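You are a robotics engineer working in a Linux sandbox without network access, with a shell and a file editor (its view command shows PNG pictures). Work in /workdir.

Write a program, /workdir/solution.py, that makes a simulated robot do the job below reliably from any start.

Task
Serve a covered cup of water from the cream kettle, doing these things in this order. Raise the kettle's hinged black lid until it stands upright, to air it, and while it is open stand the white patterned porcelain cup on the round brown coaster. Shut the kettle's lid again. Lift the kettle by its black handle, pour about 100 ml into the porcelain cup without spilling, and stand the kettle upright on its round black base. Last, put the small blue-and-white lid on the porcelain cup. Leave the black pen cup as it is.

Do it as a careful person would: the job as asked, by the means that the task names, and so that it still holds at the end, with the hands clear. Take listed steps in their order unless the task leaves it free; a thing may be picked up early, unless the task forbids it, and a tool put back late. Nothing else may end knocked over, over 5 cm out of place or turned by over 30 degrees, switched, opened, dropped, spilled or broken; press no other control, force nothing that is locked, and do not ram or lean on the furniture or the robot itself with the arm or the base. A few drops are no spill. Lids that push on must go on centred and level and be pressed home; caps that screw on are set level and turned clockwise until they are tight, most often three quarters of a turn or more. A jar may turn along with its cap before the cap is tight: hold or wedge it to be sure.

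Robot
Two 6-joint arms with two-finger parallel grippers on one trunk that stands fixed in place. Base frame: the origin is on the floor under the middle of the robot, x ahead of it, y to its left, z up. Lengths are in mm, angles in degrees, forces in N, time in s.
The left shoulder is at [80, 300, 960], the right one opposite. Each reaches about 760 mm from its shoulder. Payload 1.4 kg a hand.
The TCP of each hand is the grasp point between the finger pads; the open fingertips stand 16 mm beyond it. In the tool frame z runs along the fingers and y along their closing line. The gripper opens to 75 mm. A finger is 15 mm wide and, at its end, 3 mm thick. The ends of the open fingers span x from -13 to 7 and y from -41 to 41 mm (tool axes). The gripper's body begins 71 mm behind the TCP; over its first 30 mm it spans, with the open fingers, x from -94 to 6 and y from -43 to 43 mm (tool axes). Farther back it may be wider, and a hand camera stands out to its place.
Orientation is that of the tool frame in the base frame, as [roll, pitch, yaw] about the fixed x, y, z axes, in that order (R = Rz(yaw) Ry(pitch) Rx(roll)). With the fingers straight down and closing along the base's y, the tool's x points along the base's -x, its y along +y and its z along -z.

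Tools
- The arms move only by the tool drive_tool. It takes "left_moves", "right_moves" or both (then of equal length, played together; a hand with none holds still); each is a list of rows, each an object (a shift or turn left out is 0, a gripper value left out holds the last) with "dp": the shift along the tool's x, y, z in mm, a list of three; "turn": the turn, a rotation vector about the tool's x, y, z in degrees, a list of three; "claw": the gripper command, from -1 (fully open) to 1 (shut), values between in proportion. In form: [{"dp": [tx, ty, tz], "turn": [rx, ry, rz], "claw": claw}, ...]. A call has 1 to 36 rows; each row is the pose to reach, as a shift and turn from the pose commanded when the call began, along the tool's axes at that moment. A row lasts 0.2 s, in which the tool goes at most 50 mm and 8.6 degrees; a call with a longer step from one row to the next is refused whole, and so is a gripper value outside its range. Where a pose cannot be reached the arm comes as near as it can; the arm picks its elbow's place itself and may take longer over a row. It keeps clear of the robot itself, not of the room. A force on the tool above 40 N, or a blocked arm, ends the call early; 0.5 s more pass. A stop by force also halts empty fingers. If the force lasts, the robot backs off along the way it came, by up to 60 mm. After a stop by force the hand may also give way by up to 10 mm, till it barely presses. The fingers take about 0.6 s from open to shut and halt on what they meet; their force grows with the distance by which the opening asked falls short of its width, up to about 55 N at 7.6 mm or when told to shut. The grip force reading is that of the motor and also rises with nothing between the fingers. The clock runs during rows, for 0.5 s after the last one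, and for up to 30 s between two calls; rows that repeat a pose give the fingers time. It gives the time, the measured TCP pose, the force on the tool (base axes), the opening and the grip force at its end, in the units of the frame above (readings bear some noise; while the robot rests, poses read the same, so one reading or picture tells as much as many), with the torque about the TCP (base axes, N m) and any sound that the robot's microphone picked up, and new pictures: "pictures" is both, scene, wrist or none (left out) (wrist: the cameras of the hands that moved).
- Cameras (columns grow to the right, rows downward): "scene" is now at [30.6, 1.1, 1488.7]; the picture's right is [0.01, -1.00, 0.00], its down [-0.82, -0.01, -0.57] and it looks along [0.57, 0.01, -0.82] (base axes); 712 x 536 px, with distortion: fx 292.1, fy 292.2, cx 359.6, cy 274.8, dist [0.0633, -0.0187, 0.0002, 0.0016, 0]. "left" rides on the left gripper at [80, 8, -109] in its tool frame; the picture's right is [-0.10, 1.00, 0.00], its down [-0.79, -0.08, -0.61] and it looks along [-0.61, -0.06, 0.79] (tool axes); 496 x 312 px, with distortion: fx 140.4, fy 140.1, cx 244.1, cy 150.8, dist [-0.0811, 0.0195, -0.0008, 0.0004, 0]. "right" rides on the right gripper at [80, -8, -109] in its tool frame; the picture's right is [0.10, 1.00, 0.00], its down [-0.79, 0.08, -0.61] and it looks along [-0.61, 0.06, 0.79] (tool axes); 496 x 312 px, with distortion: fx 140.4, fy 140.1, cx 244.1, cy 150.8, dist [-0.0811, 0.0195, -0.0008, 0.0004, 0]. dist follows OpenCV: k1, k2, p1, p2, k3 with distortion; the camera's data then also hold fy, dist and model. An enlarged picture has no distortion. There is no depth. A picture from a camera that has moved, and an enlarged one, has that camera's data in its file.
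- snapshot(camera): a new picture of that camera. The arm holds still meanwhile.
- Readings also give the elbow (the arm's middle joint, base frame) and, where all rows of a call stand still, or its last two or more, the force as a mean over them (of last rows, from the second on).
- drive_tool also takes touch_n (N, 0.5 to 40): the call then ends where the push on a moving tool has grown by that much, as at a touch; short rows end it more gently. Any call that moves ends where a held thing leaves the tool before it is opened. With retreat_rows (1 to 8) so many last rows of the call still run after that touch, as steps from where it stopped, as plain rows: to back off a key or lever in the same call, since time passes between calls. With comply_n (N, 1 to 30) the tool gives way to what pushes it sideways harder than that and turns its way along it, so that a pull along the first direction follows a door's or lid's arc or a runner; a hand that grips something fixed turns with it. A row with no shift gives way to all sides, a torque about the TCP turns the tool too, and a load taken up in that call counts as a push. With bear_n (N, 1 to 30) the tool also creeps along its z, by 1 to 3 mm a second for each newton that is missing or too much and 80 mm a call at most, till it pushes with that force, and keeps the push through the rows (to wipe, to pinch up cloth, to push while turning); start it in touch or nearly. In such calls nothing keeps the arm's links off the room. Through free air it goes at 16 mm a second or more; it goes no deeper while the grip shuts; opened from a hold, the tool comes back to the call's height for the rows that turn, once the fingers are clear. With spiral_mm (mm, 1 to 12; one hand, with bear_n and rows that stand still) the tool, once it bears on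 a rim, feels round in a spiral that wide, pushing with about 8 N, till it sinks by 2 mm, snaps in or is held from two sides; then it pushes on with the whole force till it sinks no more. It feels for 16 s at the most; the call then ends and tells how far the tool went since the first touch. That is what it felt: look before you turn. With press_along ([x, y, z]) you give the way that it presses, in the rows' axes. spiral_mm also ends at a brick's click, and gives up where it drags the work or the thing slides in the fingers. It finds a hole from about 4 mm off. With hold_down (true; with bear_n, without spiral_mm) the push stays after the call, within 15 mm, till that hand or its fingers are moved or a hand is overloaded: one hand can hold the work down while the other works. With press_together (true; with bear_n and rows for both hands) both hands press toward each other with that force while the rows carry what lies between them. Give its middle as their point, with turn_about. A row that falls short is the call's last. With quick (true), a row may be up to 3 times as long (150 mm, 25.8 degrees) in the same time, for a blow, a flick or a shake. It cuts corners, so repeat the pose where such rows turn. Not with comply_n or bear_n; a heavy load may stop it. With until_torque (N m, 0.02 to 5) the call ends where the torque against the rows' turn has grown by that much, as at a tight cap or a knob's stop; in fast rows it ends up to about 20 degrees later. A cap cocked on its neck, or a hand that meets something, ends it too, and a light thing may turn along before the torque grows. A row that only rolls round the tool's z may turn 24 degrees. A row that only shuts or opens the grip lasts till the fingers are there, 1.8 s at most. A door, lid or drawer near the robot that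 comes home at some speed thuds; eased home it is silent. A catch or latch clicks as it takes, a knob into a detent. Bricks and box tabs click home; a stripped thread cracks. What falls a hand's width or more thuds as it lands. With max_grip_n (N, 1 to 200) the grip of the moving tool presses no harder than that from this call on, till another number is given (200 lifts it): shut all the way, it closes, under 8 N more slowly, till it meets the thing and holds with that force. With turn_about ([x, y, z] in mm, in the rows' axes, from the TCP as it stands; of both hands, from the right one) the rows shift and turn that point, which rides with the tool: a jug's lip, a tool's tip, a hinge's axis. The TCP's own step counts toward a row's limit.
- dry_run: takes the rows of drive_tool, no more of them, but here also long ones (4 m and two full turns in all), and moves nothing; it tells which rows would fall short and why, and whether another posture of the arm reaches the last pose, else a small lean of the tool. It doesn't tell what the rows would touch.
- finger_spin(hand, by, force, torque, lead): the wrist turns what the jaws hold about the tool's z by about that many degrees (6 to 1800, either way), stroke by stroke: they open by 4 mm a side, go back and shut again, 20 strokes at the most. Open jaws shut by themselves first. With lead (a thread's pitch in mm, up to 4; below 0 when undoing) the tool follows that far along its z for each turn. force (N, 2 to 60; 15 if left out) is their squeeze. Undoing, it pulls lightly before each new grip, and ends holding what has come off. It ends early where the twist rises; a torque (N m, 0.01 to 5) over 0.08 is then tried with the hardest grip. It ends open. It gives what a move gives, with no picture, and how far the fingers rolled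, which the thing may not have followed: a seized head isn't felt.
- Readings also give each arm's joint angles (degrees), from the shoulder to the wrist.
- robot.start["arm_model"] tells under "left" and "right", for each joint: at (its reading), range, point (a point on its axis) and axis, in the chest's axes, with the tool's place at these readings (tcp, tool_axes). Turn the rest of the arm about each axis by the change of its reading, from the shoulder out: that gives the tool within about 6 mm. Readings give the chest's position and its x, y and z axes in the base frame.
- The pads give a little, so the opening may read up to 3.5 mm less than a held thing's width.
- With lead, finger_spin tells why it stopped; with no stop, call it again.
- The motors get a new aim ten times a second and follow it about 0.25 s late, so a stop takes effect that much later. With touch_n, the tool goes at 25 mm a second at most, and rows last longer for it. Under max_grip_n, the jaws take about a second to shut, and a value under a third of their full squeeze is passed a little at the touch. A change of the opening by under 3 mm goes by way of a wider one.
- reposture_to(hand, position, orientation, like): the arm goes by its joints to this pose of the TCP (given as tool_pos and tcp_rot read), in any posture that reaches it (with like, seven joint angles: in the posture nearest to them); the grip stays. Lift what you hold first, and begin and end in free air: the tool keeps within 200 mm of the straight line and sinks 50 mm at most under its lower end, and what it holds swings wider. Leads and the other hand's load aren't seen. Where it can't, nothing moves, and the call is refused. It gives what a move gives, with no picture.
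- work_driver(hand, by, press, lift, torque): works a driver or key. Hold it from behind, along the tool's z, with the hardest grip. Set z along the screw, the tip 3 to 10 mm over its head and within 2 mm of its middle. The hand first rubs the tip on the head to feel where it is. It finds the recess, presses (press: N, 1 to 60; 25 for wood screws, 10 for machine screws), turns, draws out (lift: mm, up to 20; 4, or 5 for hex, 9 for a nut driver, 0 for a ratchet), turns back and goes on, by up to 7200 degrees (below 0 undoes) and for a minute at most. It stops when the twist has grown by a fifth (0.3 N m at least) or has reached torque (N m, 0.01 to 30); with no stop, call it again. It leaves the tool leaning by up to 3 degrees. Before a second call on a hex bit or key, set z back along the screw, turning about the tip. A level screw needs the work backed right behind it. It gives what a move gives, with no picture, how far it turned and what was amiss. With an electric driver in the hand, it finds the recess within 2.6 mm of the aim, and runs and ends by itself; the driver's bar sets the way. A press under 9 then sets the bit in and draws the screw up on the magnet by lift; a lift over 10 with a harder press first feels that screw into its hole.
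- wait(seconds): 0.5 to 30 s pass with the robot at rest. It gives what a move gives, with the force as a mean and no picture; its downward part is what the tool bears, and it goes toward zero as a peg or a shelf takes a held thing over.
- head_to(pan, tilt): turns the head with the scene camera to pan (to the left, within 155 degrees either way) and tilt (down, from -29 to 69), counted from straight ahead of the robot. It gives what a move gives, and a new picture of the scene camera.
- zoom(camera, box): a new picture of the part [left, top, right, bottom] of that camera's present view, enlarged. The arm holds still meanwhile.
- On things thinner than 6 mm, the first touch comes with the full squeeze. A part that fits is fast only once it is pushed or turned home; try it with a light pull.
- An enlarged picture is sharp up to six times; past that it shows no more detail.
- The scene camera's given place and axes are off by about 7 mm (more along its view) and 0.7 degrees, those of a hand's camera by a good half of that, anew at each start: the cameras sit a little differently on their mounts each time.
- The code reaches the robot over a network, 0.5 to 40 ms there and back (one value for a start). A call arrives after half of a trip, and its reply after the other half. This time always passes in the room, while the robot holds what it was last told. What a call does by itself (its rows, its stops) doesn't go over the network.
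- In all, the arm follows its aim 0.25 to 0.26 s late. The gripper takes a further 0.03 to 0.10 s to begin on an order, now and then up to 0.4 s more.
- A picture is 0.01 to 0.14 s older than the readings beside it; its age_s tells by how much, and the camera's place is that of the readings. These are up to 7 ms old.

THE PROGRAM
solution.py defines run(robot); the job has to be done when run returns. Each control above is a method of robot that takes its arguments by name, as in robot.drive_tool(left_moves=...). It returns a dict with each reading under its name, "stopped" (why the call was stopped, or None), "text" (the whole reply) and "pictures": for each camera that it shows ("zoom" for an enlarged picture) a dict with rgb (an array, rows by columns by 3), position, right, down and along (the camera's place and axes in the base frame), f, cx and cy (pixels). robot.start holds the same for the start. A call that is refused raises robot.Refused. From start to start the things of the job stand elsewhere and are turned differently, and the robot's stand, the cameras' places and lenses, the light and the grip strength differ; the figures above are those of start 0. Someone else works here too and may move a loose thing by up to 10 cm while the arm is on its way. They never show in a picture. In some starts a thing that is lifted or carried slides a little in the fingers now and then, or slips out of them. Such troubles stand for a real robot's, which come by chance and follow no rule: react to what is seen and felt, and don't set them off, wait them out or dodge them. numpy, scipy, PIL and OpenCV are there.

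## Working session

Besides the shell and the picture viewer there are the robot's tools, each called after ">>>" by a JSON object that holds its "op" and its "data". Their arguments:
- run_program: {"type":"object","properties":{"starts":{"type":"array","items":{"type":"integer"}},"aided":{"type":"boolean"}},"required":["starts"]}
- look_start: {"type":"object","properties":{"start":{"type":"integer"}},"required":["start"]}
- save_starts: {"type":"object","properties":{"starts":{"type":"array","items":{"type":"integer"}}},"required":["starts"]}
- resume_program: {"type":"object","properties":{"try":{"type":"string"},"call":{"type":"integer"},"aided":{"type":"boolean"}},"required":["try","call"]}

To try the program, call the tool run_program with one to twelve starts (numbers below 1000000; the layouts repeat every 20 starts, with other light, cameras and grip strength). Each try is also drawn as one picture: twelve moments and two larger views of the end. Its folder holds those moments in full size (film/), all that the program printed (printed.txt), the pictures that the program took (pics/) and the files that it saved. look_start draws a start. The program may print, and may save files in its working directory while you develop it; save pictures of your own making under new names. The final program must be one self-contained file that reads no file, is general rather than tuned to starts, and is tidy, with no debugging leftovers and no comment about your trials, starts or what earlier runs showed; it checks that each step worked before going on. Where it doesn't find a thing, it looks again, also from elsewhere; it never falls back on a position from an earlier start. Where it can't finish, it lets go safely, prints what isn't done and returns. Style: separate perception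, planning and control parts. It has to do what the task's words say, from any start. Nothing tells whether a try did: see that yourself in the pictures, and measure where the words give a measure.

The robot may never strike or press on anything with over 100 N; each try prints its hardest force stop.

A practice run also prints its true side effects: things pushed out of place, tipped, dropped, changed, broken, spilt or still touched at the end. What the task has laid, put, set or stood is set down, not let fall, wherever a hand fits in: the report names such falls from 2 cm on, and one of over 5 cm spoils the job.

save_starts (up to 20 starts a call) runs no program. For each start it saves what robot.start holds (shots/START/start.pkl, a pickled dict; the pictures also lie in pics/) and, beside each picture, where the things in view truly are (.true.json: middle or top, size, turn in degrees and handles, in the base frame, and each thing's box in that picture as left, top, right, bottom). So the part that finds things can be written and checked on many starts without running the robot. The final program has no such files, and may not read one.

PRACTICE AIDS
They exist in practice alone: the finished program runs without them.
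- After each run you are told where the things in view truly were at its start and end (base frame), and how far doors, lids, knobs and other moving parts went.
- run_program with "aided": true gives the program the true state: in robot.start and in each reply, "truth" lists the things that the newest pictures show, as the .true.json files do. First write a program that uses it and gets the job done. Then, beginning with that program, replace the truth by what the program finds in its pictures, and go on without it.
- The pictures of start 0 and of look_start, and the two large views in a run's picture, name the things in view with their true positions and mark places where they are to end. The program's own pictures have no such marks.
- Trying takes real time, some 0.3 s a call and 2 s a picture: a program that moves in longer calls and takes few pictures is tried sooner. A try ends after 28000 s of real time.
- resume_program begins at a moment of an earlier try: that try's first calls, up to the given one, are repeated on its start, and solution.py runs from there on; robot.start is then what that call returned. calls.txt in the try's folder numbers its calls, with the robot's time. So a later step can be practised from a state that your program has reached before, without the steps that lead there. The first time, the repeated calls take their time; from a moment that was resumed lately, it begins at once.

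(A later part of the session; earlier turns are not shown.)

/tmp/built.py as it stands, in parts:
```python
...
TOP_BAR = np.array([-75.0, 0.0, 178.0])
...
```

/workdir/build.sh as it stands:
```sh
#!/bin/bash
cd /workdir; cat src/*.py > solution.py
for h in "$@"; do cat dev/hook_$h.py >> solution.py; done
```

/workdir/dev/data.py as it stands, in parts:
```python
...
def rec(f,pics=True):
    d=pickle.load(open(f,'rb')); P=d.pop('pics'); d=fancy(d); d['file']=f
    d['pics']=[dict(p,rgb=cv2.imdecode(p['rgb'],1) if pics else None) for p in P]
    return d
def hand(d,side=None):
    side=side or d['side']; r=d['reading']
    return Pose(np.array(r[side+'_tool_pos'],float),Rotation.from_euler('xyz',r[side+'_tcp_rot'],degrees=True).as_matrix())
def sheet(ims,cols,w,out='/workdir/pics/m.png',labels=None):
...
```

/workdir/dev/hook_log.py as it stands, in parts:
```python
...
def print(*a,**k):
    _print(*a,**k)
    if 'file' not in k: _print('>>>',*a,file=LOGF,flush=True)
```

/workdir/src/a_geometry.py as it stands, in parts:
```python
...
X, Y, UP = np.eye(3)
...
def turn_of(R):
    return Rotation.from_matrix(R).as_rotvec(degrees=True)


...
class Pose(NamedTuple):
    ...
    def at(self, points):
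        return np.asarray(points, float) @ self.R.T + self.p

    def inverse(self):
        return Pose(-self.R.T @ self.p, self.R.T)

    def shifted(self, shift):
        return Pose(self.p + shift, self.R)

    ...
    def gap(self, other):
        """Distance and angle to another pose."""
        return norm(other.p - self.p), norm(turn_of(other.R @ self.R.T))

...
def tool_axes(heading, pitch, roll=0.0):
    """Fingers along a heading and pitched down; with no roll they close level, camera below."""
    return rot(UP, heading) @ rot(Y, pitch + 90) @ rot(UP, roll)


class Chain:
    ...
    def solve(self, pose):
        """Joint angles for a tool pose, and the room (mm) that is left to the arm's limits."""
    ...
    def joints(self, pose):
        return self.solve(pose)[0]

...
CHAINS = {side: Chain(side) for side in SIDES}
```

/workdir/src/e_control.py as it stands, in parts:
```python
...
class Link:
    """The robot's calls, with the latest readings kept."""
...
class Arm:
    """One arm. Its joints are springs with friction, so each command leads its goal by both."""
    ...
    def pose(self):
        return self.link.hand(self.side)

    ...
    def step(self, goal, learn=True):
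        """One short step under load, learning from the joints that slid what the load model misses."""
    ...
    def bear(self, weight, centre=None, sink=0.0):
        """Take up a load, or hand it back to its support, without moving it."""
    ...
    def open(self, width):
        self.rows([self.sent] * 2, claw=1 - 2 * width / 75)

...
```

>>> {"op": "run_program", "data": {"starts": [4,6,8,12,14,15], "aided": true}}

```text
start 4: the program ran to its end; ended at 485 s after 534 calls; force stops 0; side effects: none; picture: runs/031_start4/film.png
truly, at the start (base frame, mm): kettle lid middle [661.0, 167.0, 979.0], turned to -0.0 degrees (shut 0.0, open 82.0); porcelain cup middle [634.0, -179.0, 823.0], turned -77.0 degrees; coaster middle [550.0, -30.0, 784.0], turned -90.0 degrees; kettle middle [660.0, 139.0, 878.0], turned -90.0 degrees; kettle base top [750.0, -10.0, 797.0], turned 90.0 degrees; cup lid middle [500.0, -150.0, 796.0], turned 4.0 degrees; pen cup middle [565.0, -335.0, 836.0], turned -90.0 degrees; notebook middle [565.0, -385.0, 783.0], turned -90.0 degrees; kettle switch middle [563.0, 115.0, 802.0], turned to -0.0 degrees (shut 0.0, open 14.0); brass windmill middle [685.0, -450.0, 921.0], turned -125.0 degrees; windmill rotor middle [672.0, -441.0, 1011.0], turned to 0.0 degrees (shut 0.0, open 360.0); envelope middle [501.0, 609.0, 790.0], turned -110.0 degrees; envelope middle [500.0, 611.0, 794.0], turned -105.0 degrees; receipt pad middle [498.0, 613.0, 798.0], turned -98.0 degrees; paper stack middle [634.0, 615.0, 784.0], turned -93.0 degrees; tissue roll middle [655.0, 662.0, 839.0], turned -90.0 degrees
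truly, at the end (base frame, mm): kettle lid middle [656.0, 174.0, 979.0], turned to -0.0 degrees (shut 0.0, open 82.0); porcelain cup middle [553.0, -28.0, 830.0], turned -50.0 degrees; coaster middle [550.0, -30.0, 784.0], turned -90.0 degrees; kettle middle [658.0, 146.0, 878.0], turned -86.0 degrees; kettle base top [750.0, -10.0, 797.0], turned 90.0 degrees; cup lid middle [500.0, -150.0, 796.0], turned 4.0 degrees; pen cup middle [565.0, -335.0, 836.0], turned -90.0 degrees; notebook middle [565.0, -385.0, 783.0], turned -90.0 degrees; receipt pad middle [498.0, 613.0, 798.0], turned -98.0 degrees; envelope middle [500.0, 611.0, 794.0], turned -105.0 degrees; envelope middle [501.0, 609.0, 790.0], turned -110.0 degrees; windmill rotor middle [672.0, -441.0, 1011.0], turned to 0.0 degrees (shut 0.0, open 360.0)
truly, parts that move: kettle lid turns from 0 (shut) to 82 (open) degrees: -0 at the start, -0 to 82 on the way, -0 at the end; kettle switch turns from 0 (shut) to 14 (open) degrees: -0 at the start, -0 to -0 on the way, 0 at the end; windmill rotor turns from 0 (shut) to 360 (open) degrees: 0 at the start, 0 to 0 on the way, 0 at the end; right top desk drawer slides from 0 (shut) to 360 (open) mm: 0 at the start, 0 to 0 on the way, 0 at the end
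While trying to pour the water: stopped (right hand): the arm was blocked; the commanded pose is now the measured one.
While trying to pour the water: stopped (right hand): the arm was blocked; the commanded pose is now the measured one.
While trying to pour the water: stopped (right hand): the arm was blocked; the commanded pose is now the measured one.
While trying to pour the water: stopped (right hand): the arm was blocked; the commanded pose is now the measured one.
While trying to pour the water: stopped (right hand): the arm was blocked; the commanded pose is now the measured one.
While trying to pour the water: stopped (right hand): the arm was blocked; the commanded pose is now the measured one.
Stopped, because 6 tries to pour the water failed. Not done: pour the water; stand the kettle on its base; put the lid on the cup.

start 6: the program ran to its end; ended at 386 s after 447 calls; force stops 0; side effects: none; picture: runs/031_start6/film.png
truly, at the start (base frame, mm): kettle lid middle [711.0, 267.0, 979.0], turned to -0.0 degrees (shut 0.0, open 82.0); porcelain cup middle [664.0, -100.0, 823.0], turned 47.0 degrees; coaster middle [551.0, 41.0, 784.0], turned -10.0 degrees; kettle middle [710.0, 239.0, 878.0], turned -90.0 degrees; kettle base top [800.0, 90.0, 797.0], turned 90.0 degrees; cup lid middle [527.0, -96.0, 796.0], turned 109.0 degrees; pen cup middle [615.0, -235.0, 836.0], turned -90.0 degrees; notebook middle [615.0, -285.0, 783.0], turned -90.0 degrees; kettle switch middle [613.0, 215.0, 802.0], turned to -0.0 degrees (shut 0.0, open 14.0); brass windmill middle [735.0, -350.0, 921.0], turned -125.0 degrees; windmill rotor middle [722.0, -341.0, 1011.0], turned to 0.0 degrees (shut 0.0, open 360.0); right shallow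 desk drawer middle [735.0, -245.0, 661.0], slid to 0.0 (shut 0.0, open 360.0)
truly, at the end (base frame, mm): kettle lid middle [793.0, 88.0, 995.0], turned to -0.0 degrees (shut 0.0, open 82.0); porcelain cup middle [555.0, 45.0, 830.0], turned 45.0 degrees; coaster middle [551.0, 41.0, 784.0], turned -10.0 degrees; kettle middle [768.0, 74.0, 894.0], turned -150.0 degrees; cup lid middle [556.0, 45.0, 889.0], turned 122.0 degrees
truly, parts that move: kettle lid turns from 0 (shut) to 82 (open) degrees: -0 at the start, -0 to 82 on the way, -0 at the end; kettle switch turns from 0 (shut) to 14 (open) degrees: -0 at the start, -0 to -0 on the way, 0 at the end; windmill rotor turns from 0 (shut) to 360 (open) degrees: 0 at the start, 0 to 0 on the way, 0 at the end; right shallow desk drawer slides from 0 (shut) to 360 (open) mm: 0 at the start, 0 to 0 on the way, 0 at the end; right top desk drawer slides from 0 (shut) to 360 (open) mm: 0 at the start, 0 to 0 on the way, 0 at the end; remote cooler key slides from 0 (shut) to 3 (open) mm: -0 at the start, -0 to -0 on the way, -0 at the end
Done: the covered cup holds about 96 ml.

start 8: the program ran to its end; ended at 414 s after 429 calls; force stops 0; side effects: china cup tipped; kettle tipped; spilled 295 ml or g; something was spilt; picture: runs/031_start8/film.png
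truly, at the start (base frame, mm): kettle lid middle [611.0, 367.0, 979.0], turned to -0.0 degrees (shut 0.0, open 82.0); porcelain cup middle [600.0, 15.0, 823.0], turned -70.0 degrees; coaster middle [500.0, 170.0, 784.0], turned -90.0 degrees; kettle middle [610.0, 339.0, 878.0], turned -90.0 degrees; kettle base top [826.0, 207.0, 797.0], turned -53.0 degrees; cup lid middle [486.0, 16.0, 796.0], turned -120.0 degrees; notebook middle [515.0, -185.0, 783.0], turned -90.0 degrees; pen cup middle [515.0, -135.0, 836.0], turned -90.0 degrees; brass windmill middle [635.0, -250.0, 921.0], turned -125.0 degrees; windmill rotor middle [622.0, -241.0, 1011.0], turned to 0.0 degrees (shut 0.0, open 360.0); receipt pad middle [448.0, 813.0, 798.0], turned -98.0 degrees; envelope middle [450.0, 811.0, 794.0], turned -105.0 degrees; envelope middle [451.0, 809.0, 790.0], turned -110.0 degrees; guardian lion middle [735.0, -354.0, 907.0], turned 2.0 degrees; right shallow desk drawer middle [635.0, -145.0, 661.0], slid to 0.0 (shut 0.0, open 360.0); sample album middle [775.0, -300.0, 807.0], turned -93.0 degrees
truly, at the end (base frame, mm): kettle lid middle [343.0, 403.0, 839.0], turned to 0.1 degrees (shut 0.0, open 82.0); porcelain cup middle [465.0, 242.0, 817.0], turned 67.0 degrees; coaster middle [502.0, 153.0, 784.0], turned -82.0 degrees; kettle middle [436.0, 362.0, 863.0], turned -103.0 degrees; kettle base top [826.0, 207.0, 797.0], turned -53.0 degrees; cup lid middle [486.0, 16.0, 796.0], turned -120.0 degrees; kettle switch middle [507.0, 281.0, 799.0], turned to 0.2 degrees (shut 0.0, open 14.0); windmill rotor middle [622.0, -241.0, 1011.0], turned to 0.0 degrees (shut 0.0, open 360.0); notebook middle [515.0, -185.0, 783.0], turned -90.0 degrees; pen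 cup middle [515.0, -135.0, 836.0], turned -90.0 degrees
truly, parts that move: kettle lid turns from 0 (shut) to 82 (open) degrees: -0 at the start, -0 to 82 on the way, 0.1 at the end; windmill rotor turns from 0 (shut) to 360 (open) degrees: 0 at the start, 0 to 0 on the way, 0 at the end; right shallow desk drawer slides from 0 (shut) to 360 (open) mm: 0 at the start, 0 to 0 on the way, 0 at the end; kettle switch turns from 0 (shut) to 14 (open) degrees: -0 at the start, -0 to 0.2 on the way, 0.2 at the end; right top desk drawer slides from 0 (shut) to 360 (open) mm: 0 at the start, 0 to 0 on the way, 0 at the end; wide desk drawer slides from 0 (shut) to 320 (open) mm: 0 at the start, 0 to 0 on the way, 0 at the end
While trying to pour the water: the cup is not to be seen.
While trying to stand the cup on the coaster: the cup is not to be seen.
While trying to stand the cup on the coaster: the cup is not to be seen.
While trying to stand the cup on the coaster: the cup is not to be seen.
While trying to stand the cup on the coaster: the cup is not to be seen.
While trying to stand the cup on the coaster: the cup is not to be seen.
Stopped, because 6 tries to stand the cup on the coaster failed. Not done: stand the cup on the coaster; pour the water; stand the kettle on its base; put the lid on the cup.

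start 12: the program ran to its end; ended at 372 s after 455 calls; force stops 0; side effects: none; picture: runs/031_start12/film.png
truly, at the start (base frame, mm): kettle lid middle [535.0, -89.0, 979.0], turned to -0.0 degrees (shut 0.0, open 82.0); porcelain cup middle [503.0, -275.0, 823.0], turned -73.0 degrees; coaster middle [351.0, -244.0, 784.0], turned 88.0 degrees; kettle middle [535.0, -61.0, 878.0], turned 91.0 degrees; cup lid middle [340.0, -372.0, 796.0], turned 104.0 degrees; receipt pad middle [348.0, 413.0, 798.0], turned -98.0 degrees; envelope middle [350.0, 411.0, 794.0], turned -105.0 degrees; envelope middle [351.0, 409.0, 790.0], turned -110.0 degrees; paper stack middle [484.0, 415.0, 784.0], turned -93.0 degrees; tissue roll middle [505.0, 462.0, 839.0], turned -90.0 degrees; pen cup middle [415.0, -535.0, 836.0], turned -90.0 degrees; balm bottle middle [665.0, 350.0, 832.0], turned -90.0 degrees; desk thermometer middle [685.0, 309.0, 908.0], turned -89.0 degrees; notebook middle [415.0, -585.0, 783.0], turned -90.0 degrees; tape dispenser middle [670.0, 465.0, 816.0], turned -85.0 degrees; bull figurine middle [717.0, 234.0, 862.0], turned -80.0 degrees
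truly, at the end (base frame, mm): kettle lid middle [726.0, -212.0, 995.0], turned to -0.0 degrees (shut 0.0, open 82.0); porcelain cup middle [352.0, -243.0, 830.0], turned -73.0 degrees; coaster middle [351.0, -244.0, 784.0], turned 88.0 degrees; kettle middle [726.0, -184.0, 894.0], turned 92.0 degrees; cup lid middle [354.0, -242.0, 889.0], turned 132.0 degrees; receipt pad middle [348.0, 413.0, 798.0], turned -98.0 degrees; envelope middle [350.0, 411.0, 794.0], turned -105.0 degrees; envelope middle [351.0, 409.0, 790.0], turned -110.0 degrees; pen cup middle [415.0, -535.0, 836.0], turned -90.0 degrees; ribbon box middle [327.0, 690.0, 972.0], turned -88.0 degrees; top plastic drawer middle [426.0, 653.0, 973.0], slid to 0.0 (shut 0.0, open 220.0); tissue roll middle [505.0, 462.0, 839.0], turned -90.0 degrees; ribbon box middle [327.0, 690.0, 889.0], turned -91.0 degrees; paper stack middle [484.0, 415.0, 784.0], turned -93.0 degrees; drawer tower middle [435.0, 653.0, 915.0], turned -90.0 degrees; gold foil board middle [450.0, 668.0, 1051.0], turned -87.0 degrees
truly, parts that move: kettle lid turns from 0 (shut) to 82 (open) degrees: -0 at the start, -0 to 82 on the way, -0 at the end; top plastic drawer slides from 0 (shut) to 220 (open) mm: 0 at the start, 0 to 0 on the way, 0 at the end; kettle switch turns from 0 (shut) to 14 (open) degrees: -0 at the start, -0 to -0 on the way, 0 at the end; windmill rotor turns from 0 (shut) to 360 (open) degrees: 0 at the start, 0 to 0 on the way, 0 at the end; middle plastic drawer slides from 0 (shut) to 220 (open) mm: 0 at the start, 0 to 0 on the way, 0 at the end
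Done: the covered cup holds about 89 ml.

start 14: the program ran to its end; ended at 460 s after 515 calls; force stops 0; side effects: none; picture: runs/031_start14/film.png
truly, at the start (base frame, mm): kettle lid middle [711.0, 67.0, 979.0], turned to -0.0 degrees (shut 0.0, open 82.0); porcelain cup middle [765.0, -258.0, 823.0], turned 174.0 degrees; coaster middle [528.0, -121.0, 784.0], turned -142.0 degrees; kettle middle [710.0, 39.0, 878.0], turned -90.0 degrees; kettle base top [800.0, -110.0, 797.0], turned 90.0 degrees; cup lid middle [575.0, -276.0, 796.0], turned 7.0 degrees; pen cup middle [615.0, -435.0, 836.0], turned -90.0 degrees; receipt pad middle [548.0, 513.0, 798.0], turned -98.0 degrees; envelope middle [550.0, 511.0, 794.0], turned -105.0 degrees; envelope middle [551.0, 509.0, 790.0], turned -110.0 degrees; notebook middle [615.0, -485.0, 783.0], turned -90.0 degrees; kettle switch middle [613.0, 15.0, 802.0], turned to -0.0 degrees (shut 0.0, open 14.0); paper stack middle [684.0, 515.0, 784.0], turned -93.0 degrees; tissue roll middle [705.0, 562.0, 839.0], turned -90.0 degrees; brass windmill middle [735.0, -550.0, 921.0], turned -125.0 degrees; windmill rotor middle [722.0, -541.0, 1011.0], turned to 0.0 degrees (shut 0.0, open 360.0)
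truly, at the end (base frame, mm): kettle lid middle [796.0, -115.0, 995.0], turned to -0.0 degrees (shut 0.0, open 82.0); porcelain cup middle [531.0, -120.0, 830.0], turned -174.0 degrees; coaster middle [528.0, -121.0, 784.0], turned -142.0 degrees; kettle middle [785.0, -141.0, 894.0], turned -111.0 degrees; cup lid middle [593.0, -276.0, 796.0], turned 9.0 degrees; receipt pad middle [548.0, 513.0, 798.0], turned -98.0 degrees; envelope middle [550.0, 511.0, 794.0], turned -105.0 degrees; envelope middle [551.0, 509.0, 790.0], turned -110.0 degrees; pen cup middle [615.0, -435.0, 836.0], turned -90.0 degrees
truly, parts that move: kettle lid turns from 0 (shut) to 82 (open) degrees: -0 at the start, -0 to 82 on the way, -0 at the end; kettle switch turns from 0 (shut) to 14 (open) degrees: -0 at the start, -0 to -0 on the way, 0 at the end; windmill rotor turns from 0 (shut) to 360 (open) degrees: 0 at the start, 0 to 0 on the way, 0 at the end; right shallow desk drawer slides from 0 (shut) to 360 (open) mm: 0 at the start, 0 to 0 on the way, 0 at the end; right top desk drawer slides from 0 (shut) to 360 (open) mm: 0 at the start, 0 to 0 on the way, 0 at the end
While trying to stand the cup on the coaster: stopped in row 5 (right hand): the held thing left the tool; the commanded pose is now the measured one.
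While trying to put the lid on the cup: the cup lid is not in the fingers, which are 0 mm apart.
While trying to put the lid on the cup: the cup lid is not in the fingers, which are 0 mm apart.
While trying to put the lid on the cup: the cup lid is not in the fingers, which are 0 mm apart.
While trying to put the lid on the cup: the cup lid is not in the fingers, which are 0 mm apart.
While trying to put the lid on the cup: the cup lid is not in the fingers, which are 0 mm apart.
While trying to put the lid on the cup: the cup lid is not in the fingers, which are 0 mm apart.
Stopped, because 6 tries to put the lid on the cup failed. Not done: put the lid on the cup.

start 15: the program ran to its end; ended at 192 s after 173 calls; force stops 0; side effects: none; picture: runs/031_start15/film.png
truly, at the start (base frame, mm): kettle lid middle [611.0, -33.0, 979.0], turned to -0.0 degrees (shut 0.0, open 82.0); porcelain cup middle [611.0, -368.0, 823.0], turned 142.0 degrees; coaster middle [443.0, -247.0, 784.0], turned -176.0 degrees; kettle middle [610.0, -61.0, 878.0], turned -90.0 degrees; kettle base top [828.0, -212.0, 797.0], turned -81.0 degrees; cup lid middle [438.0, -387.0, 796.0], turned -16.0 degrees; receipt pad middle [448.0, 413.0, 798.0], turned -98.0 degrees; envelope middle [450.0, 411.0, 794.0], turned -105.0 degrees; envelope middle [451.0, 409.0, 790.0], turned -110.0 degrees; paper stack middle [584.0, 415.0, 784.0], turned -93.0 degrees; kettle switch middle [513.0, -85.0, 802.0], turned to -0.0 degrees (shut 0.0, open 14.0); pen cup middle [515.0, -535.0, 836.0], turned -90.0 degrees; tissue roll middle [605.0, 462.0, 839.0], turned -90.0 degrees; notebook middle [515.0, -585.0, 783.0], turned -90.0 degrees; middle plastic drawer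 middle [526.0, 653.0, 890.0], slid to 0.0 (shut 0.0, open 220.0); balm bottle middle [765.0, 350.0, 832.0], turned -90.0 degrees
truly, at the end (base frame, mm): kettle lid middle [611.0, -33.0, 979.0], turned to -0.0 degrees (shut 0.0, open 82.0); porcelain cup middle [611.0, -368.0, 823.0], turned 142.0 degrees; coaster middle [443.0, -247.0, 784.0], turned -176.0 degrees; kettle middle [610.0, -61.0, 878.0], turned -90.0 degrees; kettle base top [828.0, -212.0, 797.0], turned -81.0 degrees; cup lid middle [438.0, -387.0, 796.0], turned -16.0 degrees; receipt pad middle [448.0, 413.0, 798.0], turned -98.0 degrees; envelope middle [450.0, 411.0, 794.0], turned -105.0 degrees; envelope middle [451.0, 409.0, 790.0], turned -110.0 degrees; ribbon box middle [427.0, 690.0, 972.0], turned -88.0 degrees; pen cup middle [515.0, -535.0, 836.0], turned -90.0 degrees; ribbon box middle [427.0, 690.0, 889.0], turned -91.0 degrees; top plastic drawer middle [526.0, 653.0, 973.0], slid to 0.0 (shut 0.0, open 220.0); ballpoint pen middle [482.0, 681.0, 879.0], turned -92.0 degrees; middle plastic drawer middle [526.0, 653.0, 890.0], slid to 0.0 (shut 0.0, open 220.0); drawer tower middle [535.0, 653.0, 915.0], turned -90.0 degrees
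truly, parts that move: kettle lid turns from 0 (shut) to 82 (open) degrees: -0 at the start, -0 to -0 on the way, -0 at the end; kettle switch turns from 0 (shut) to 14 (open) degrees: -0 at the start, -0 to -0 on the way, -0 at the end; middle plastic drawer slides from 0 (shut) to 220 (open) mm: 0 at the start, 0 to 0 on the way, 0 at the end; top plastic drawer slides from 0 (shut) to 220 (open) mm: 0 at the start, 0 to 0 on the way, 0 at the end; windmill rotor turns from 0 (shut) to 360 (open) degrees: 0 at the start, 0 to 0 on the way, 0 at the end
While trying to raise the kettle's lid: the kettle lid is not in the fingers, which are 0 mm apart.
While trying to raise the kettle's lid: the kettle lid is not in the fingers, which are 0 mm apart.
While trying to raise the kettle's lid: the kettle lid is not in the fingers, which are 1 mm apart.
While trying to raise the kettle's lid: the kettle lid is not in the fingers, which are 0 mm apart.
While trying to raise the kettle's lid: the kettle lid is not in the fingers, which are 0 mm apart.
While trying to raise the kettle's lid: the kettle lid is not in the fingers, which are 0 mm apart.
Stopped, because 6 tries to raise the kettle's lid failed. Not done: raise the kettle's lid; stand the cup on the coaster; shut the kettle's lid; pour the water; stand the kettle on its base; put the lid on the cup.
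```

```bash
cd /workdir; sed -n 15,32p runs/031_start15/log.txt | cut -c1-170; python3 dev/g.py 3 500 031_start15 10 11 12; grep -n -B14 -m1 ">>>" runs/031_start4/log.txt | cut -c1-170
```

```text
d009 23.0 confirm kettle scene 0.68/0.32 at [596.6 -26.8 780.9] lid 30 err [-13.4   3.2   0.9] [0.  0.  0.7] 0.2s 
d010 23.0 close_up right kettle 0.60/0.48 moved [17.7 -3.5 -7.5] [0.5 1.7 0.3] 0.1s 
    #24 25.7 driv r [ 576.4  -50.3 1041.5] F [3.4 3.8 0.6] w 48.1 0.0  
    #25 26.6 driv r [ 577.4  -50.1 1045.5] F [-0.9  0.1 -2.4] w 48.1 0.1  
d011 26.6 close_up right kettle 0.53/0.46 moved [-0.7 -1.7  2.6] [0.3 0.2 0.1] 0.1s 
    #27 28.1 driv r [ 595.7  -45.4 1036.8] F [-5.2 -2.  -1.3] w 48.1 0.1  
d012 28.1 close_up right kettle 0.55/0.47 moved [-0.2  0.2  0.4] [ 0.1 -0.  -0.1] 0.1s 
    #29 29.4 driv r [ 609.5  -41.4 1031.7] F [-4.9 -1.8 -0.1] w 48.1 0.1  
    #30 32.9 driv r [ 610.8  -41.1 1031. ] F [-2.9 -0.5  0.3] w 0.0 0.1  
>>> While trying to raise the kettle's lid: the kettle lid is not in the fingers, which are 0 mm apart.
    #31 33.6 repo r [ 610.5  -40.8 1031.2] F [-0.4  1.3 -0.2] w 0.0 0.1  
    #32 35.0 driv r [ 610.5  -40.7 1031.2] F [ 0.5  0.  -1.1] w 47.7 0.1  
    #33 36.9 driv r [ 553.9  -57.  1056.1] F [7.1 2.7 1.5] w 47.7 0.0  
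    #34 41.2 driv r [ 236.8 -388.5 1029.4] F [-0.2 -0.5 -1.5] w 47.7 0.0  
d013 41.2 confirm kettle scene 0.83/1.00 at [596.7 -26.9 780.4] lid 0 err [-13.3   3.1   0.3] [0.1 0.  0.6] 0.3s 
d014 41.2 confirm cup scene 0.97/1.00 at [ 596.5 -363.2  784.2] err [-14.5   4.8   3.7] 0.1s 
d015 41.2 confirm cup lid scene 0.91/1.00 at [ 433.4 -391.9  769.4] err [ -4.6  -4.9 -10.6] 0.1s 
d016 41.2 confirm coaster scene 0.99/1.00 at [ 429.5 -244.6  783.6] err [-13.5   2.4   3.6] 0.1s 
155-    #162 167.9 driv r [652.9  89.  977.8] F [-1.8 -0.7 -1.5] w 45.8 0.1  
156-    #163 168.8 driv r [651.2  91.5 982.1] F [-1.2 -1.7 -1.6] w 45.8 0.0  
157-    #164 169.9 driv r [651.5  91.5 980. ] F [-0.7 -1.   0.4] w 24.8 55.1  
158-    #165 170.7 repo r [650.9  92.  982.1] F [-1.  -0.6 -2.8] w 24.6 54.9  
159-    #166 171.4 repo r [650.8  92.1 985.3] F [-0.5 -0.8 -6.8] w 24.6 55.4  
160-    #167 172.2 repo r [651.4  91.1 988.2] F [  0.5  -0.3 -11. ] w 24.6 54.2  
161-    #168 172.9 repo r [650.3  92.8 991.1] F [-9.8 -8.3 -7.4] w 24.6 55.3  
162-    #169 173.7 repo r [650.4  93.5 990.2] F [ -4.5  -3.6 -11.1] w 24.6 55.1  
163-    #170 174.4 repo r [650.8  93.3 992.2] F [ -4.2  -3.9 -13.4] w 24.6 55.3  
164-    #171 175.2 repo r [651.   93.3 996.9] F [  4.4   2.5 -16.3] w 24.6 55.0  
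165-    #172 175.9 repo r [651.2  93.5 996.5] F [ -1.2   0.2 -17.6] w 24.6 54.8  
166-d055 175.9 follow kettle 0.76/0.63 err [ 1.3  0.8 -0.9] [ 0.  -0.4  0.2] moved [ -0.8  -1.9 -13.4] [ 0.8  0.5 -0.4] tilt 2.4  0.1s 
167-    #174 176.8 repo r [651.5  93.6 998.2] F [  3.6   3.1 -19.6] w 24.6 54.5  
168-    #175 178.0 repo r [651.2  91.  982.3] F [-9.7 -6.2 -1.6] w 23.7 55.4 stopped (right hand): the arm was blocked; the commanded pose is now the measured one ['stopp
169:>>> While trying to pour the water: stopped (right hand): the arm was blocked; the commanded pose is now the measured one.
```

View /workdir/pics/m.png

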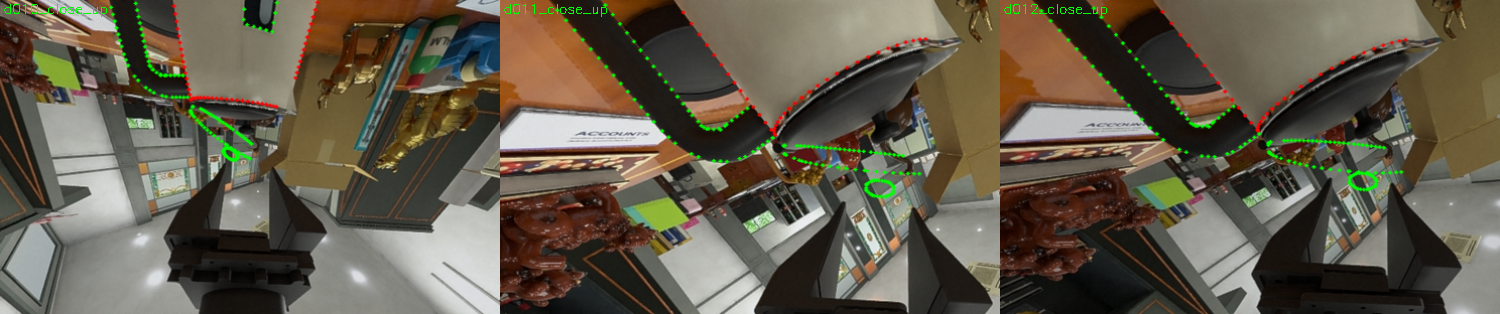

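```bash
cd /workdir && cat > /tmp/a.py <<'E'
exec(open('/workdir/dev/data.py').read())
for n in (52,54,55,56):
    f=glob.glob('/workdir/runs/031_start4/d%03d_*.pkl'%n)[0]; d=rec(f,False); h=hand(d,'right')
    print(f[-17:],d['reading']['right_joint angles'],CHAINS['right'].solve(h),d['reading']['right_torque'],d['truth']['kettle'].p,turn_of(d['truth']['kettle'].R))
E
python3 /tmp/a.py; grep "close_up.*kettle" runs/031_start4/log.txt | sed -n 7,9p; sed -n 165,178p runs/031_start4/calls.txt | cut -c1-200; grep -n "close_up.*cup lid\|confirm cup lid" runs/031_start14/log.txt | tail -12 | cut -c1-150; ls runs/031_start4/film
```

```text
d052_close_up.pkl [41.7, 50.5, 0.0, 95.4, -56.0, 126.1, 90.0] (array([ 41.7,  50.5,  95.4, -56.1, -36. ,  90. ]), np.float64(55.94538727046921)) [-0.11, 0.03, 0.01] [659.6 165.9 779.9] [-0.   0.2 93.7]
d054_close_up.pkl [38.7, 57.3, 0.0, 80.2, -51.4, 123.1, 88.5] (array([ 38.7,  57.3,  80.2, -51.5, -33.1,  88.4]), np.float64(59.10596043237348)) [0.03, -0.02, -0.03] [659.6 165.9 779.9] [-0.   0.2 93.7]
4/d055_follow.pkl [37.7, 58.0, 0.0, 72.1, -42.7, 121.7, 87.8] (array([ 37.7,  58.1,  72.1, -42.8, -31.6,  87.8]), np.float64(60.309798725094765)) [-0.49, -0.23, 0.0] [651.3 163.4 783.7] [ 1.1  2.9 93.6]
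4/d056_follow.pkl [37.6, 57.4, 0.0, 72.3, -37.8, 122.1, 87.8] (array([ 37.6,  57.5,  72.2, -37.9, -32.1,  87.8]), np.float64(60.395532950414406)) [0.06, 0.11, 0.14] [652.7 159.1 781.6] [-0.4  1.3 97.1]
d052 155.7 close_up right kettle 0.82/0.73 moved [-13.6   2.5  18.6] [ 1.5 -3.  -0. ] 0.2s 
d053 158.4 close_up right kettle 0.84/0.66 moved [ 1.9 -2.8 -1.5] [-0.1 -0.1 -0.1] 0.1s 
d054 161.8 close_up right kettle 0.77/0.54 moved [-0.3 -0.3 -0.3] [ 0.  -0.2 -0.1] 0.1s 
165 170.7 s reposture_to
166 171.4 s reposture_to
167 172.2 s reposture_to
168 172.9 s reposture_to
169 173.7 s reposture_to
170 174.4 s reposture_to
171 175.2 s reposture_to
172 175.9 s reposture_to
173 175.9 s zoom
174 176.8 s reposture_to
175 178.0 s reposture_to
176 179.0 s wait
177 179.1 s zoom
178 180.0 s reposture_to
444:d148 394.3 close_up right cup lid 0.76/1.00 moved [0.9 1.5 0.7] [0.1 0.1 0. ] 0.0s 
455:d151 406.3 confirm cup lid scene 0.98/1.00 at [ 579.9 -267.   781.6] err [-3.1  9.   1.6] 0.1s 
461:d155 411.8 confirm cup lid scene 0.99/0.84 at [ 579.9 -267.   781.7] err [-3.1  9.   1.7] 0.1s 
462:d156 411.8 close_up right cup lid 0.84/1.00 moved [ -2.4 -10.5  -5.8] [0.7 2.9 0. ] 0.1s 
470:d157 418.9 close_up right cup lid 0.78/1.00 moved [ 1.  -2.9  1.3] [0.3 0.2 0. ] 0.0s 
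478:d158 425.8 close_up right cup lid 0.78/1.00 moved [ 0.8 -1.2  0.3] [0.1 0.1 0. ] 0.1s 
488:d161 436.9 confirm cup lid scene 0.96/1.00 at [ 584.2 -267.9  781.9] err [-3.8  9.1  1.9] 0.1s 
494:d165 442.3 confirm cup lid scene 0.98/0.85 at [ 584.6 -268.   781.3] err [-3.4  9.   1.3] 0.1s 
495:d166 442.3 close_up right cup lid 0.86/1.00 moved [ -2.8 -10.3  -5.7] [0.7 3.1 0. ] 0.1s 
497:d167 443.9 close_up right cup lid 0.77/1.00 moved [ 1.5 -3.1  1.4] [ 0.3  0.1 -0. ] 0.0s 
501:d168 446.9 close_up right cup lid 0.75/1.00 moved [0.7 1.3 0.9] [0.1 0.1 0. ] 0.1s 
512:d171 458.8 confirm cup lid scene 0.98/1.00 at [ 589.8 -267.2  781.2] err [-3.2  8.8  1.2] 0.1s 
00_0s.png
01_23s.png
02_46s.png
03_73s.png
04_94s.png
05_123s.png
06_166s.png
07_207s.png
08_260s.png
09_321s.png
10_395s.png
11_485s.png
```

```bash
cd /workdir && cat > /tmp/a.py <<'E'
exec(open('/workdir/dev/data.py').read())
R='/workdir/runs/031_start4/'
ims=[cv2.imread(R+'film/06_166s.png')[:,:,::-1]]
for n in (55,56):
    d=rec(glob.glob(R+'d%03d_*.pkl'%n)[0]); ims.append(d['pics'][0]['rgb'])
sheet(ims,3,520)
E
python3 /tmp/a.py; grep -A14 -m2 "w 24.[0-9] 5[45]" runs/031_start4/log.txt >/dev/null; awk '/blocked/&&/#/{print p2; print p1; print substr($0,1,90)} /#/{p2=p1; p1=$0}' runs/031_start4/log.txt | cut -c1-100 | sed -n 4,12p;  for s in 6 8 12 14; do grep -m1 -A9 "repo.*w 2[34].[0-9] [45]" runs/031_start$s/log.txt | grep "#" | sed 's/.*repo . \[ *[^ ]* *[^ ]* *\([^]]*\)\] F \[ *[^ ]* *[^ ]* *\([^]]*\)\].*/\1:\2/' | tr '\n' ' '; echo; done
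```

```text
    #234 229.9 repo r [652.5  89.5 997.2] F [ -0.7  -0.6 -17.9] w 24.3 54.6  
    #236 230.8 repo r [652.9  89.5 999.3] F [  4.7   3.4 -20.2] w 24.3 54.5  
    #237 232.0 repo r [653.2  86.  983.2] F [-9.  -6.8 -1.6] w 23.6 53.7 stopped (right ha
    #305 290.5 repo r [ 649.    96.  1002.5] F [  1.5   1.3 -18.3] w 25.1 55.1  
    #306 291.3 repo r [ 650.6   96.8 1009.7] F [  1.5   0.5 -17.9] w 25.1 54.8  
    #307 292.5 repo r [651.4  92.9 985.6] F [-10.3  -8.9  -0.7] w 24.1 55.6 stopped (right
    #372 348.6 repo r [ 651.2   94.7 1008.4] F [  3.4   3.3 -17.5] w 24.6 54.8  
    #373 349.3 repo r [ 652.    95.2 1011.2] F [ -0.4   0.6 -20.2] w 24.6 55.3  
    #375 351.5 repo r [651.7  92.  985.5] F [-13.2 -11.   -1.7] w 23.2 55.0 stopped (right
943.6:-6.7 944.8:-8.8 945.4:-9.3 947. :-16.4 947.4:-15.9 957.8:-14.5 964.2:-14.5 978.3:-16.8 981.8:-15.  
1064.6:-9.1 1058.3:-9.7 1050.5:-10.9 1053.4:-8.8 1051.7:-9.9 1049.4:-10.5 
967.6:-3.3 968.6:-6.6 969.5:-6.4 970.6:-9.5 972.9:-16.5 982.1:-17.  990.5:-17.1 998.5:-16.  1009.4:-15.  
942.7:-0.2 945. :-6.8 946. :-9.2 948.2:-13.1 948.5:-12.7 951.2:-15.3 955.1:-18.9 967.1:-16.8 980.1:-14.2 
```

View /workdir/pics/m.png

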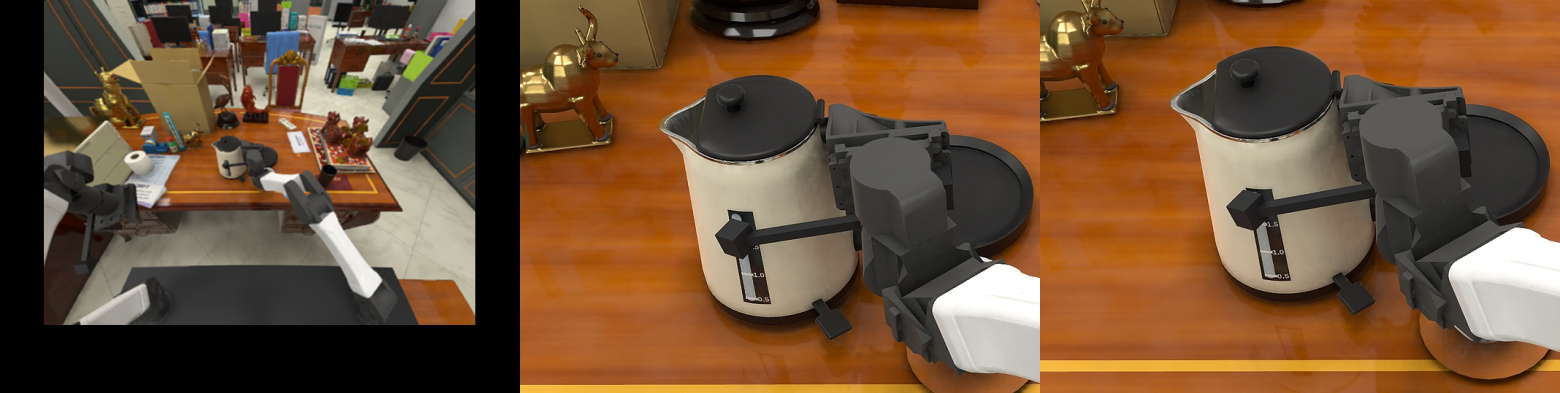

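```bash
cd /workdir && cat > dev/hook_lag.py <<'E'


def run(robot):
    np.set_printoptions(precision=1, suppress=True, linewidth=200)
    L=Link(robot); A=Arm(L,'right'); J0=Arm.jump
    def jump(s,c):
        try: J0(s,c)
        finally:
            r=L.reading; print('z %.0f'%s.pose.p[2],'lag %.0f %.1f'%s.pose.gap(c),s.chain.joints(c)-s.chain.joints(s.pose),'F',r['right_contact_force'],r['stopped'] and 'STOP' or '')
    Arm.jump=jump
    grip=Pose(TOP_BAR,tool_axes(-78,0,90)); g0=A.goal
    A.bear(11.5,grip.inverse().at((-16,0,70)))
    try:
        for k in range(1,12): A.step(g0.shifted(7*k*UP))
    except Trouble as e: print(L.reading['text'][-300:])
E
./build.sh lag
```

```text
(no output)
```

>>> {"op": "resume_program", "data": {"try": "031_start4", "call": 164}}

```text
start 4: the program ran to its end; ended at 179 s after 11 calls; force stops 0; side effects: kettle is still touched; picture: runs/032_start4/film.png
truly, at the start (base frame, mm): kettle lid middle [661.0, 167.0, 979.0], turned to -0.0 degrees (shut 0.0, open 82.0); porcelain cup middle [634.0, -179.0, 823.0], turned -77.0 degrees; coaster middle [550.0, -30.0, 784.0], turned -90.0 degrees; kettle middle [660.0, 139.0, 878.0], turned -90.0 degrees; kettle base top [750.0, -10.0, 797.0], turned 90.0 degrees; cup lid middle [500.0, -150.0, 796.0], turned 4.0 degrees; pen cup middle [565.0, -335.0, 836.0], turned -90.0 degrees; notebook middle [565.0, -385.0, 783.0], turned -90.0 degrees; kettle switch middle [563.0, 115.0, 802.0], turned to -0.0 degrees (shut 0.0, open 14.0); brass windmill middle [685.0, -450.0, 921.0], turned -125.0 degrees; windmill rotor middle [672.0, -441.0, 1011.0], turned to 0.0 degrees (shut 0.0, open 360.0); envelope middle [501.0, 609.0, 790.0], turned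 -110.0 degrees; envelope middle [500.0, 611.0, 794.0], turned -105.0 degrees; receipt pad middle [498.0, 613.0, 798.0], turned -98.0 degrees; paper stack middle [634.0, 615.0, 784.0], turned -93.0 degrees; tissue roll middle [655.0, 662.0, 839.0], turned -90.0 degrees
truly, at the end (base frame, mm): kettle lid middle [656.0, 159.0, 981.0], turned to -0.0 degrees (shut 0.0, open 82.0); porcelain cup middle [553.0, -28.0, 830.0], turned -50.0 degrees; coaster middle [550.0, -30.0, 784.0], turned -90.0 degrees; kettle middle [657.0, 128.0, 881.0], turned -83.0 degrees; kettle base top [750.0, -10.0, 797.0], turned 90.0 degrees; cup lid middle [500.0, -150.0, 796.0], turned 4.0 degrees; kettle switch middle [563.0, 91.0, 808.0], turned to -0.0 degrees (shut 0.0, open 14.0); kettle base middle [750.0, -10.0, 791.0], turned -90.0 degrees; receipt pad middle [498.0, 613.0, 798.0], turned -98.0 degrees; envelope middle [500.0, 611.0, 794.0], turned -105.0 degrees; envelope middle [501.0, 609.0, 790.0], turned -110.0 degrees; bull figurine middle [867.0, 434.0, 862.0], turned -80.0 degrees; envelope middle [905.0, -249.0, 786.0], turned 7.0 degrees
truly, parts that move: kettle lid turns from 0 (shut) to 82 (open) degrees: -0 at the start, -0 to 82 on the way, -0 at the end; kettle switch turns from 0 (shut) to 14 (open) degrees: -0 at the start, -0 to -0 on the way, -0 at the end; windmill rotor turns from 0 (shut) to 360 (open) degrees: 0 at the start, 0 to 0 on the way, 0 at the end; right top desk drawer slides from 0 (shut) to 360 (open) mm: 0 at the start, 0 to 0 on the way, 0 at the end
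z 981 lag 46 8.1 [ 0.1 -1.4 -1.1 -4.5  0.   1.8] F [-0.5, -0.6, 0.1] 
z 984 lag 90 16.0 [ 0.1 -2.8 -2.1 -9.   0.1  3.5] F [-5.6, -3.8, -3.0] 
z 987 lag 133 24.0 [  0.1  -4.2  -3.1 -13.5   0.    5.3] F [-3.4, -2.3, -7.6] 
z 990 lag 176 31.7 [  0.   -5.5  -4.1 -17.8   0.    6.9] F [-0.7, -1.0, -11.5] 
z 991 lag 191 31.7 [  0.1  -7.3  -4.4 -15.8   0.1   6.9] F [3.6, 2.0, -13.5] 
z 992 lag 200 32.6 [  0.1  -7.7  -4.8 -15.8   0.    7. ] F [0.8, 0.9, -13.2] 
z 995 lag 205 33.5 [  0.1  -7.7  -4.9 -16.7  -0.    6.8] F [3.7, 3.2, -16.0] 
z 999 lag 210 34.3 [  0.1  -7.8  -5.2 -17.2  -0.    6.8] F [4.5, 3.7, -18.7] 
z 1001 lag 218 34.9 [  0.1  -8.5  -5.2 -17.2   0.    6.9] F [-1.8, -0.9, -16.2] 
z 1002 lag 228 35.7 [  0.1  -9.4  -5.2 -17.   -0.    6.9] F [5.3, 3.1, -18.5] 
z 984 lag 259 40.9 [  0.  -10.2  -5.9 -20.7   0.5   6.8] F [-9.4, -6.1, -2.2] STOP
 72.0, -36.8, 122.4, 87.4]
right_elbow: [250.9, -153.0, 1103.0]
chest position: [0.1, -0.0, 960.0]
chest axes: [[1.0, -0.0001, 0.0], [0.0001, 1.0, 0.0], [0.0, 0.0, 1.0]]
head pan, tilt: [-0.1, 48.0]
stops so far: 1
stopped (right hand): the arm was blocked; the commanded pose is now the measured one
```

```bash
cd /workdir && cat > dev/hook_lag.py <<'E'


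def run(robot):
    np.set_printoptions(precision=1, suppress=True, linewidth=200)
    L=Link(robot); A=Arm(L,'right'); J0=Arm.jump
    def jump(s,c):
        try: J0(s,c)
        finally:
            r=L.reading; print('z %.0f'%s.pose.p[2],'lag %.0f %.1f'%s.pose.gap(c),(s.chain.joints(c)-s.chain.joints(s.pose))[1:],s.chain.joints(s.pose)[1:4],r['right_contact_force'][2],r['stopped'] and 'STOP' or '')
    grip=Pose(TOP_BAR,tool_axes(-78,0,90)); g0=A.goal
    A.bear(11.5,grip.inverse().at((-16,0,70)))
    Arm.jump=jump
    q=A.chain.joints(A.sent)
    def go(d):
        nonlocal q
        q=q+d; A.jump(A.chain.pose(q))
    try:
        for k in range(4): go([0,0,-2,1.5,0,0])
        go([0,0,2,1,0,0])
        for k in range(14): go([0,-0.7,0.4,0.2,0,0])
    except Trouble as e: pass
E
./build.sh lag
```

```text
(no output)
```

>>> {"op": "resume_program", "data": {"try": "031_start4", "call": 164}}

```text
start 4: the program ran to its end; ended at 183 s after 17 calls; force stops 0; side effects: kettle is still touched; picture: runs/033_start4/film.png
truly, at the start (base frame, mm): kettle lid middle [661.0, 167.0, 979.0], turned to -0.0 degrees (shut 0.0, open 82.0); porcelain cup middle [634.0, -179.0, 823.0], turned -77.0 degrees; coaster middle [550.0, -30.0, 784.0], turned -90.0 degrees; kettle middle [660.0, 139.0, 878.0], turned -90.0 degrees; kettle base top [750.0, -10.0, 797.0], turned 90.0 degrees; cup lid middle [500.0, -150.0, 796.0], turned 4.0 degrees; pen cup middle [565.0, -335.0, 836.0], turned -90.0 degrees; notebook middle [565.0, -385.0, 783.0], turned -90.0 degrees; kettle switch middle [563.0, 115.0, 802.0], turned to -0.0 degrees (shut 0.0, open 14.0); brass windmill middle [685.0, -450.0, 921.0], turned -125.0 degrees; windmill rotor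 middle [672.0, -441.0, 1011.0], turned to 0.0 degrees (shut 0.0, open 360.0); envelope middle [501.0, 609.0, 790.0], turned -110.0 degrees; envelope middle [500.0, 611.0, 794.0], turned -105.0 degrees; receipt pad middle [498.0, 613.0, 798.0], turned -98.0 degrees; paper stack middle [634.0, 615.0, 784.0], turned -93.0 degrees; tissue roll middle [655.0, 662.0, 839.0], turned -90.0 degrees
truly, at the end (base frame, mm): kettle lid middle [662.0, 162.0, 980.0], turned to -0.0 degrees (shut 0.0, open 82.0); porcelain cup middle [553.0, -28.0, 830.0], turned -50.0 degrees; coaster middle [550.0, -30.0, 784.0], turned -90.0 degrees; kettle middle [664.0, 133.0, 880.0], turned -84.0 degrees; kettle base top [750.0, -10.0, 797.0], turned 90.0 degrees; cup lid middle [500.0, -150.0, 796.0], turned 4.0 degrees; kettle switch middle [570.0, 97.0, 805.0], turned to 0.0 degrees (shut 0.0, open 14.0); kettle base middle [750.0, -10.0, 791.0], turned -90.0 degrees; wide desk drawer middle [663.0, 265.0, 667.0], slid to 0.0 (shut 0.0, open 320.0); bull figurine middle [867.0, 434.0, 862.0], turned -80.0 degrees; receipt pad middle [498.0, 613.0, 798.0], turned -98.0 degrees; envelope middle [500.0, 611.0, 794.0], turned -105.0 degrees; envelope middle [501.0, 609.0, 790.0], turned -110.0 degrees; envelope middle [905.0, -249.0, 786.0], turned 7.0 degrees; envelope middle [907.0, -248.0, 782.0], turned 7.0 degrees
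truly, parts that move: kettle lid turns from 0 (shut) to 82 (open) degrees: -0 at the start, -0 to -0 on the way, -0 at the end; kettle switch turns from 0 (shut) to 14 (open) degrees: -0 at the start, -0 to -0 on the way, 0 at the end; windmill rotor turns from 0 (shut) to 360 (open) degrees: 0 at the start, 0 to 0 on the way, 0 at the end; wide desk drawer slides from 0 (shut) to 320 (open) mm: 0 at the start, 0 to 0 on the way, 0 at the end
z 993 lag 183 32.4 [ -5.6  -5.  -17.7  -0.    6.9] [ 60.2  71.5 -47.1] -7.5 
z 1003 lag 183 32.3 [ -5.4  -5.3 -17.5  -0.    6.9] [ 60.1  69.8 -45.7] -11.9 
z 1013 lag 183 32.4 [ -5.2  -5.5 -17.4  -0.    6.9] [ 59.9  68.1 -44.3] -11.6 
z 1024 lag 183 32.2 [ -5.3  -5.5 -17.4  -0.    6.8] [ 59.9  66.  -42.9] -11.6 
z 1018 lag 169 30.2 [ -5.5  -3.5 -17.1   0.1   6.9] [ 60.1  66.  -42.2] -10.6 
z 1013 lag 179 31.4 [ -6.1  -3.6 -17.5  -0.    6.9] [ 60.1  66.5 -41.5] -12.1 
z 1007 lag 190 32.5 [ -6.8  -3.5 -18.   -0.    6.8] [ 60.   66.9 -40.8] -12.6 
z 1005 lag 196 32.9 [ -7.4  -3.4 -17.9   0.1   6.9] [ 60.   67.1 -40.8] -16.7 
z 999 lag 206 33.7 [ -8.1  -3.8 -17.8  -0.1   6.9] [ 59.9  67.9 -40.7] -15.7 
z 998 lag 212 34.0 [ -8.7  -3.7 -17.6  -0.    6.8] [ 59.9  68.2 -40.7] -16.8 
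z 998 lag 215 34.2 [ -9.2  -3.4 -17.6   0.1   6.8] [ 59.6  68.3 -40.4] -20.1 
z 998 lag 220 34.2 [ -9.8  -3.3 -17.1  -0.1   6.8] [ 59.6  68.6 -40.8] -18.9 
z 982 lag 240 38.1 [-10.3  -3.4 -20.6   0.7   6.4] [ 59.3  69.2 -37.1] -1.6 STOP
```

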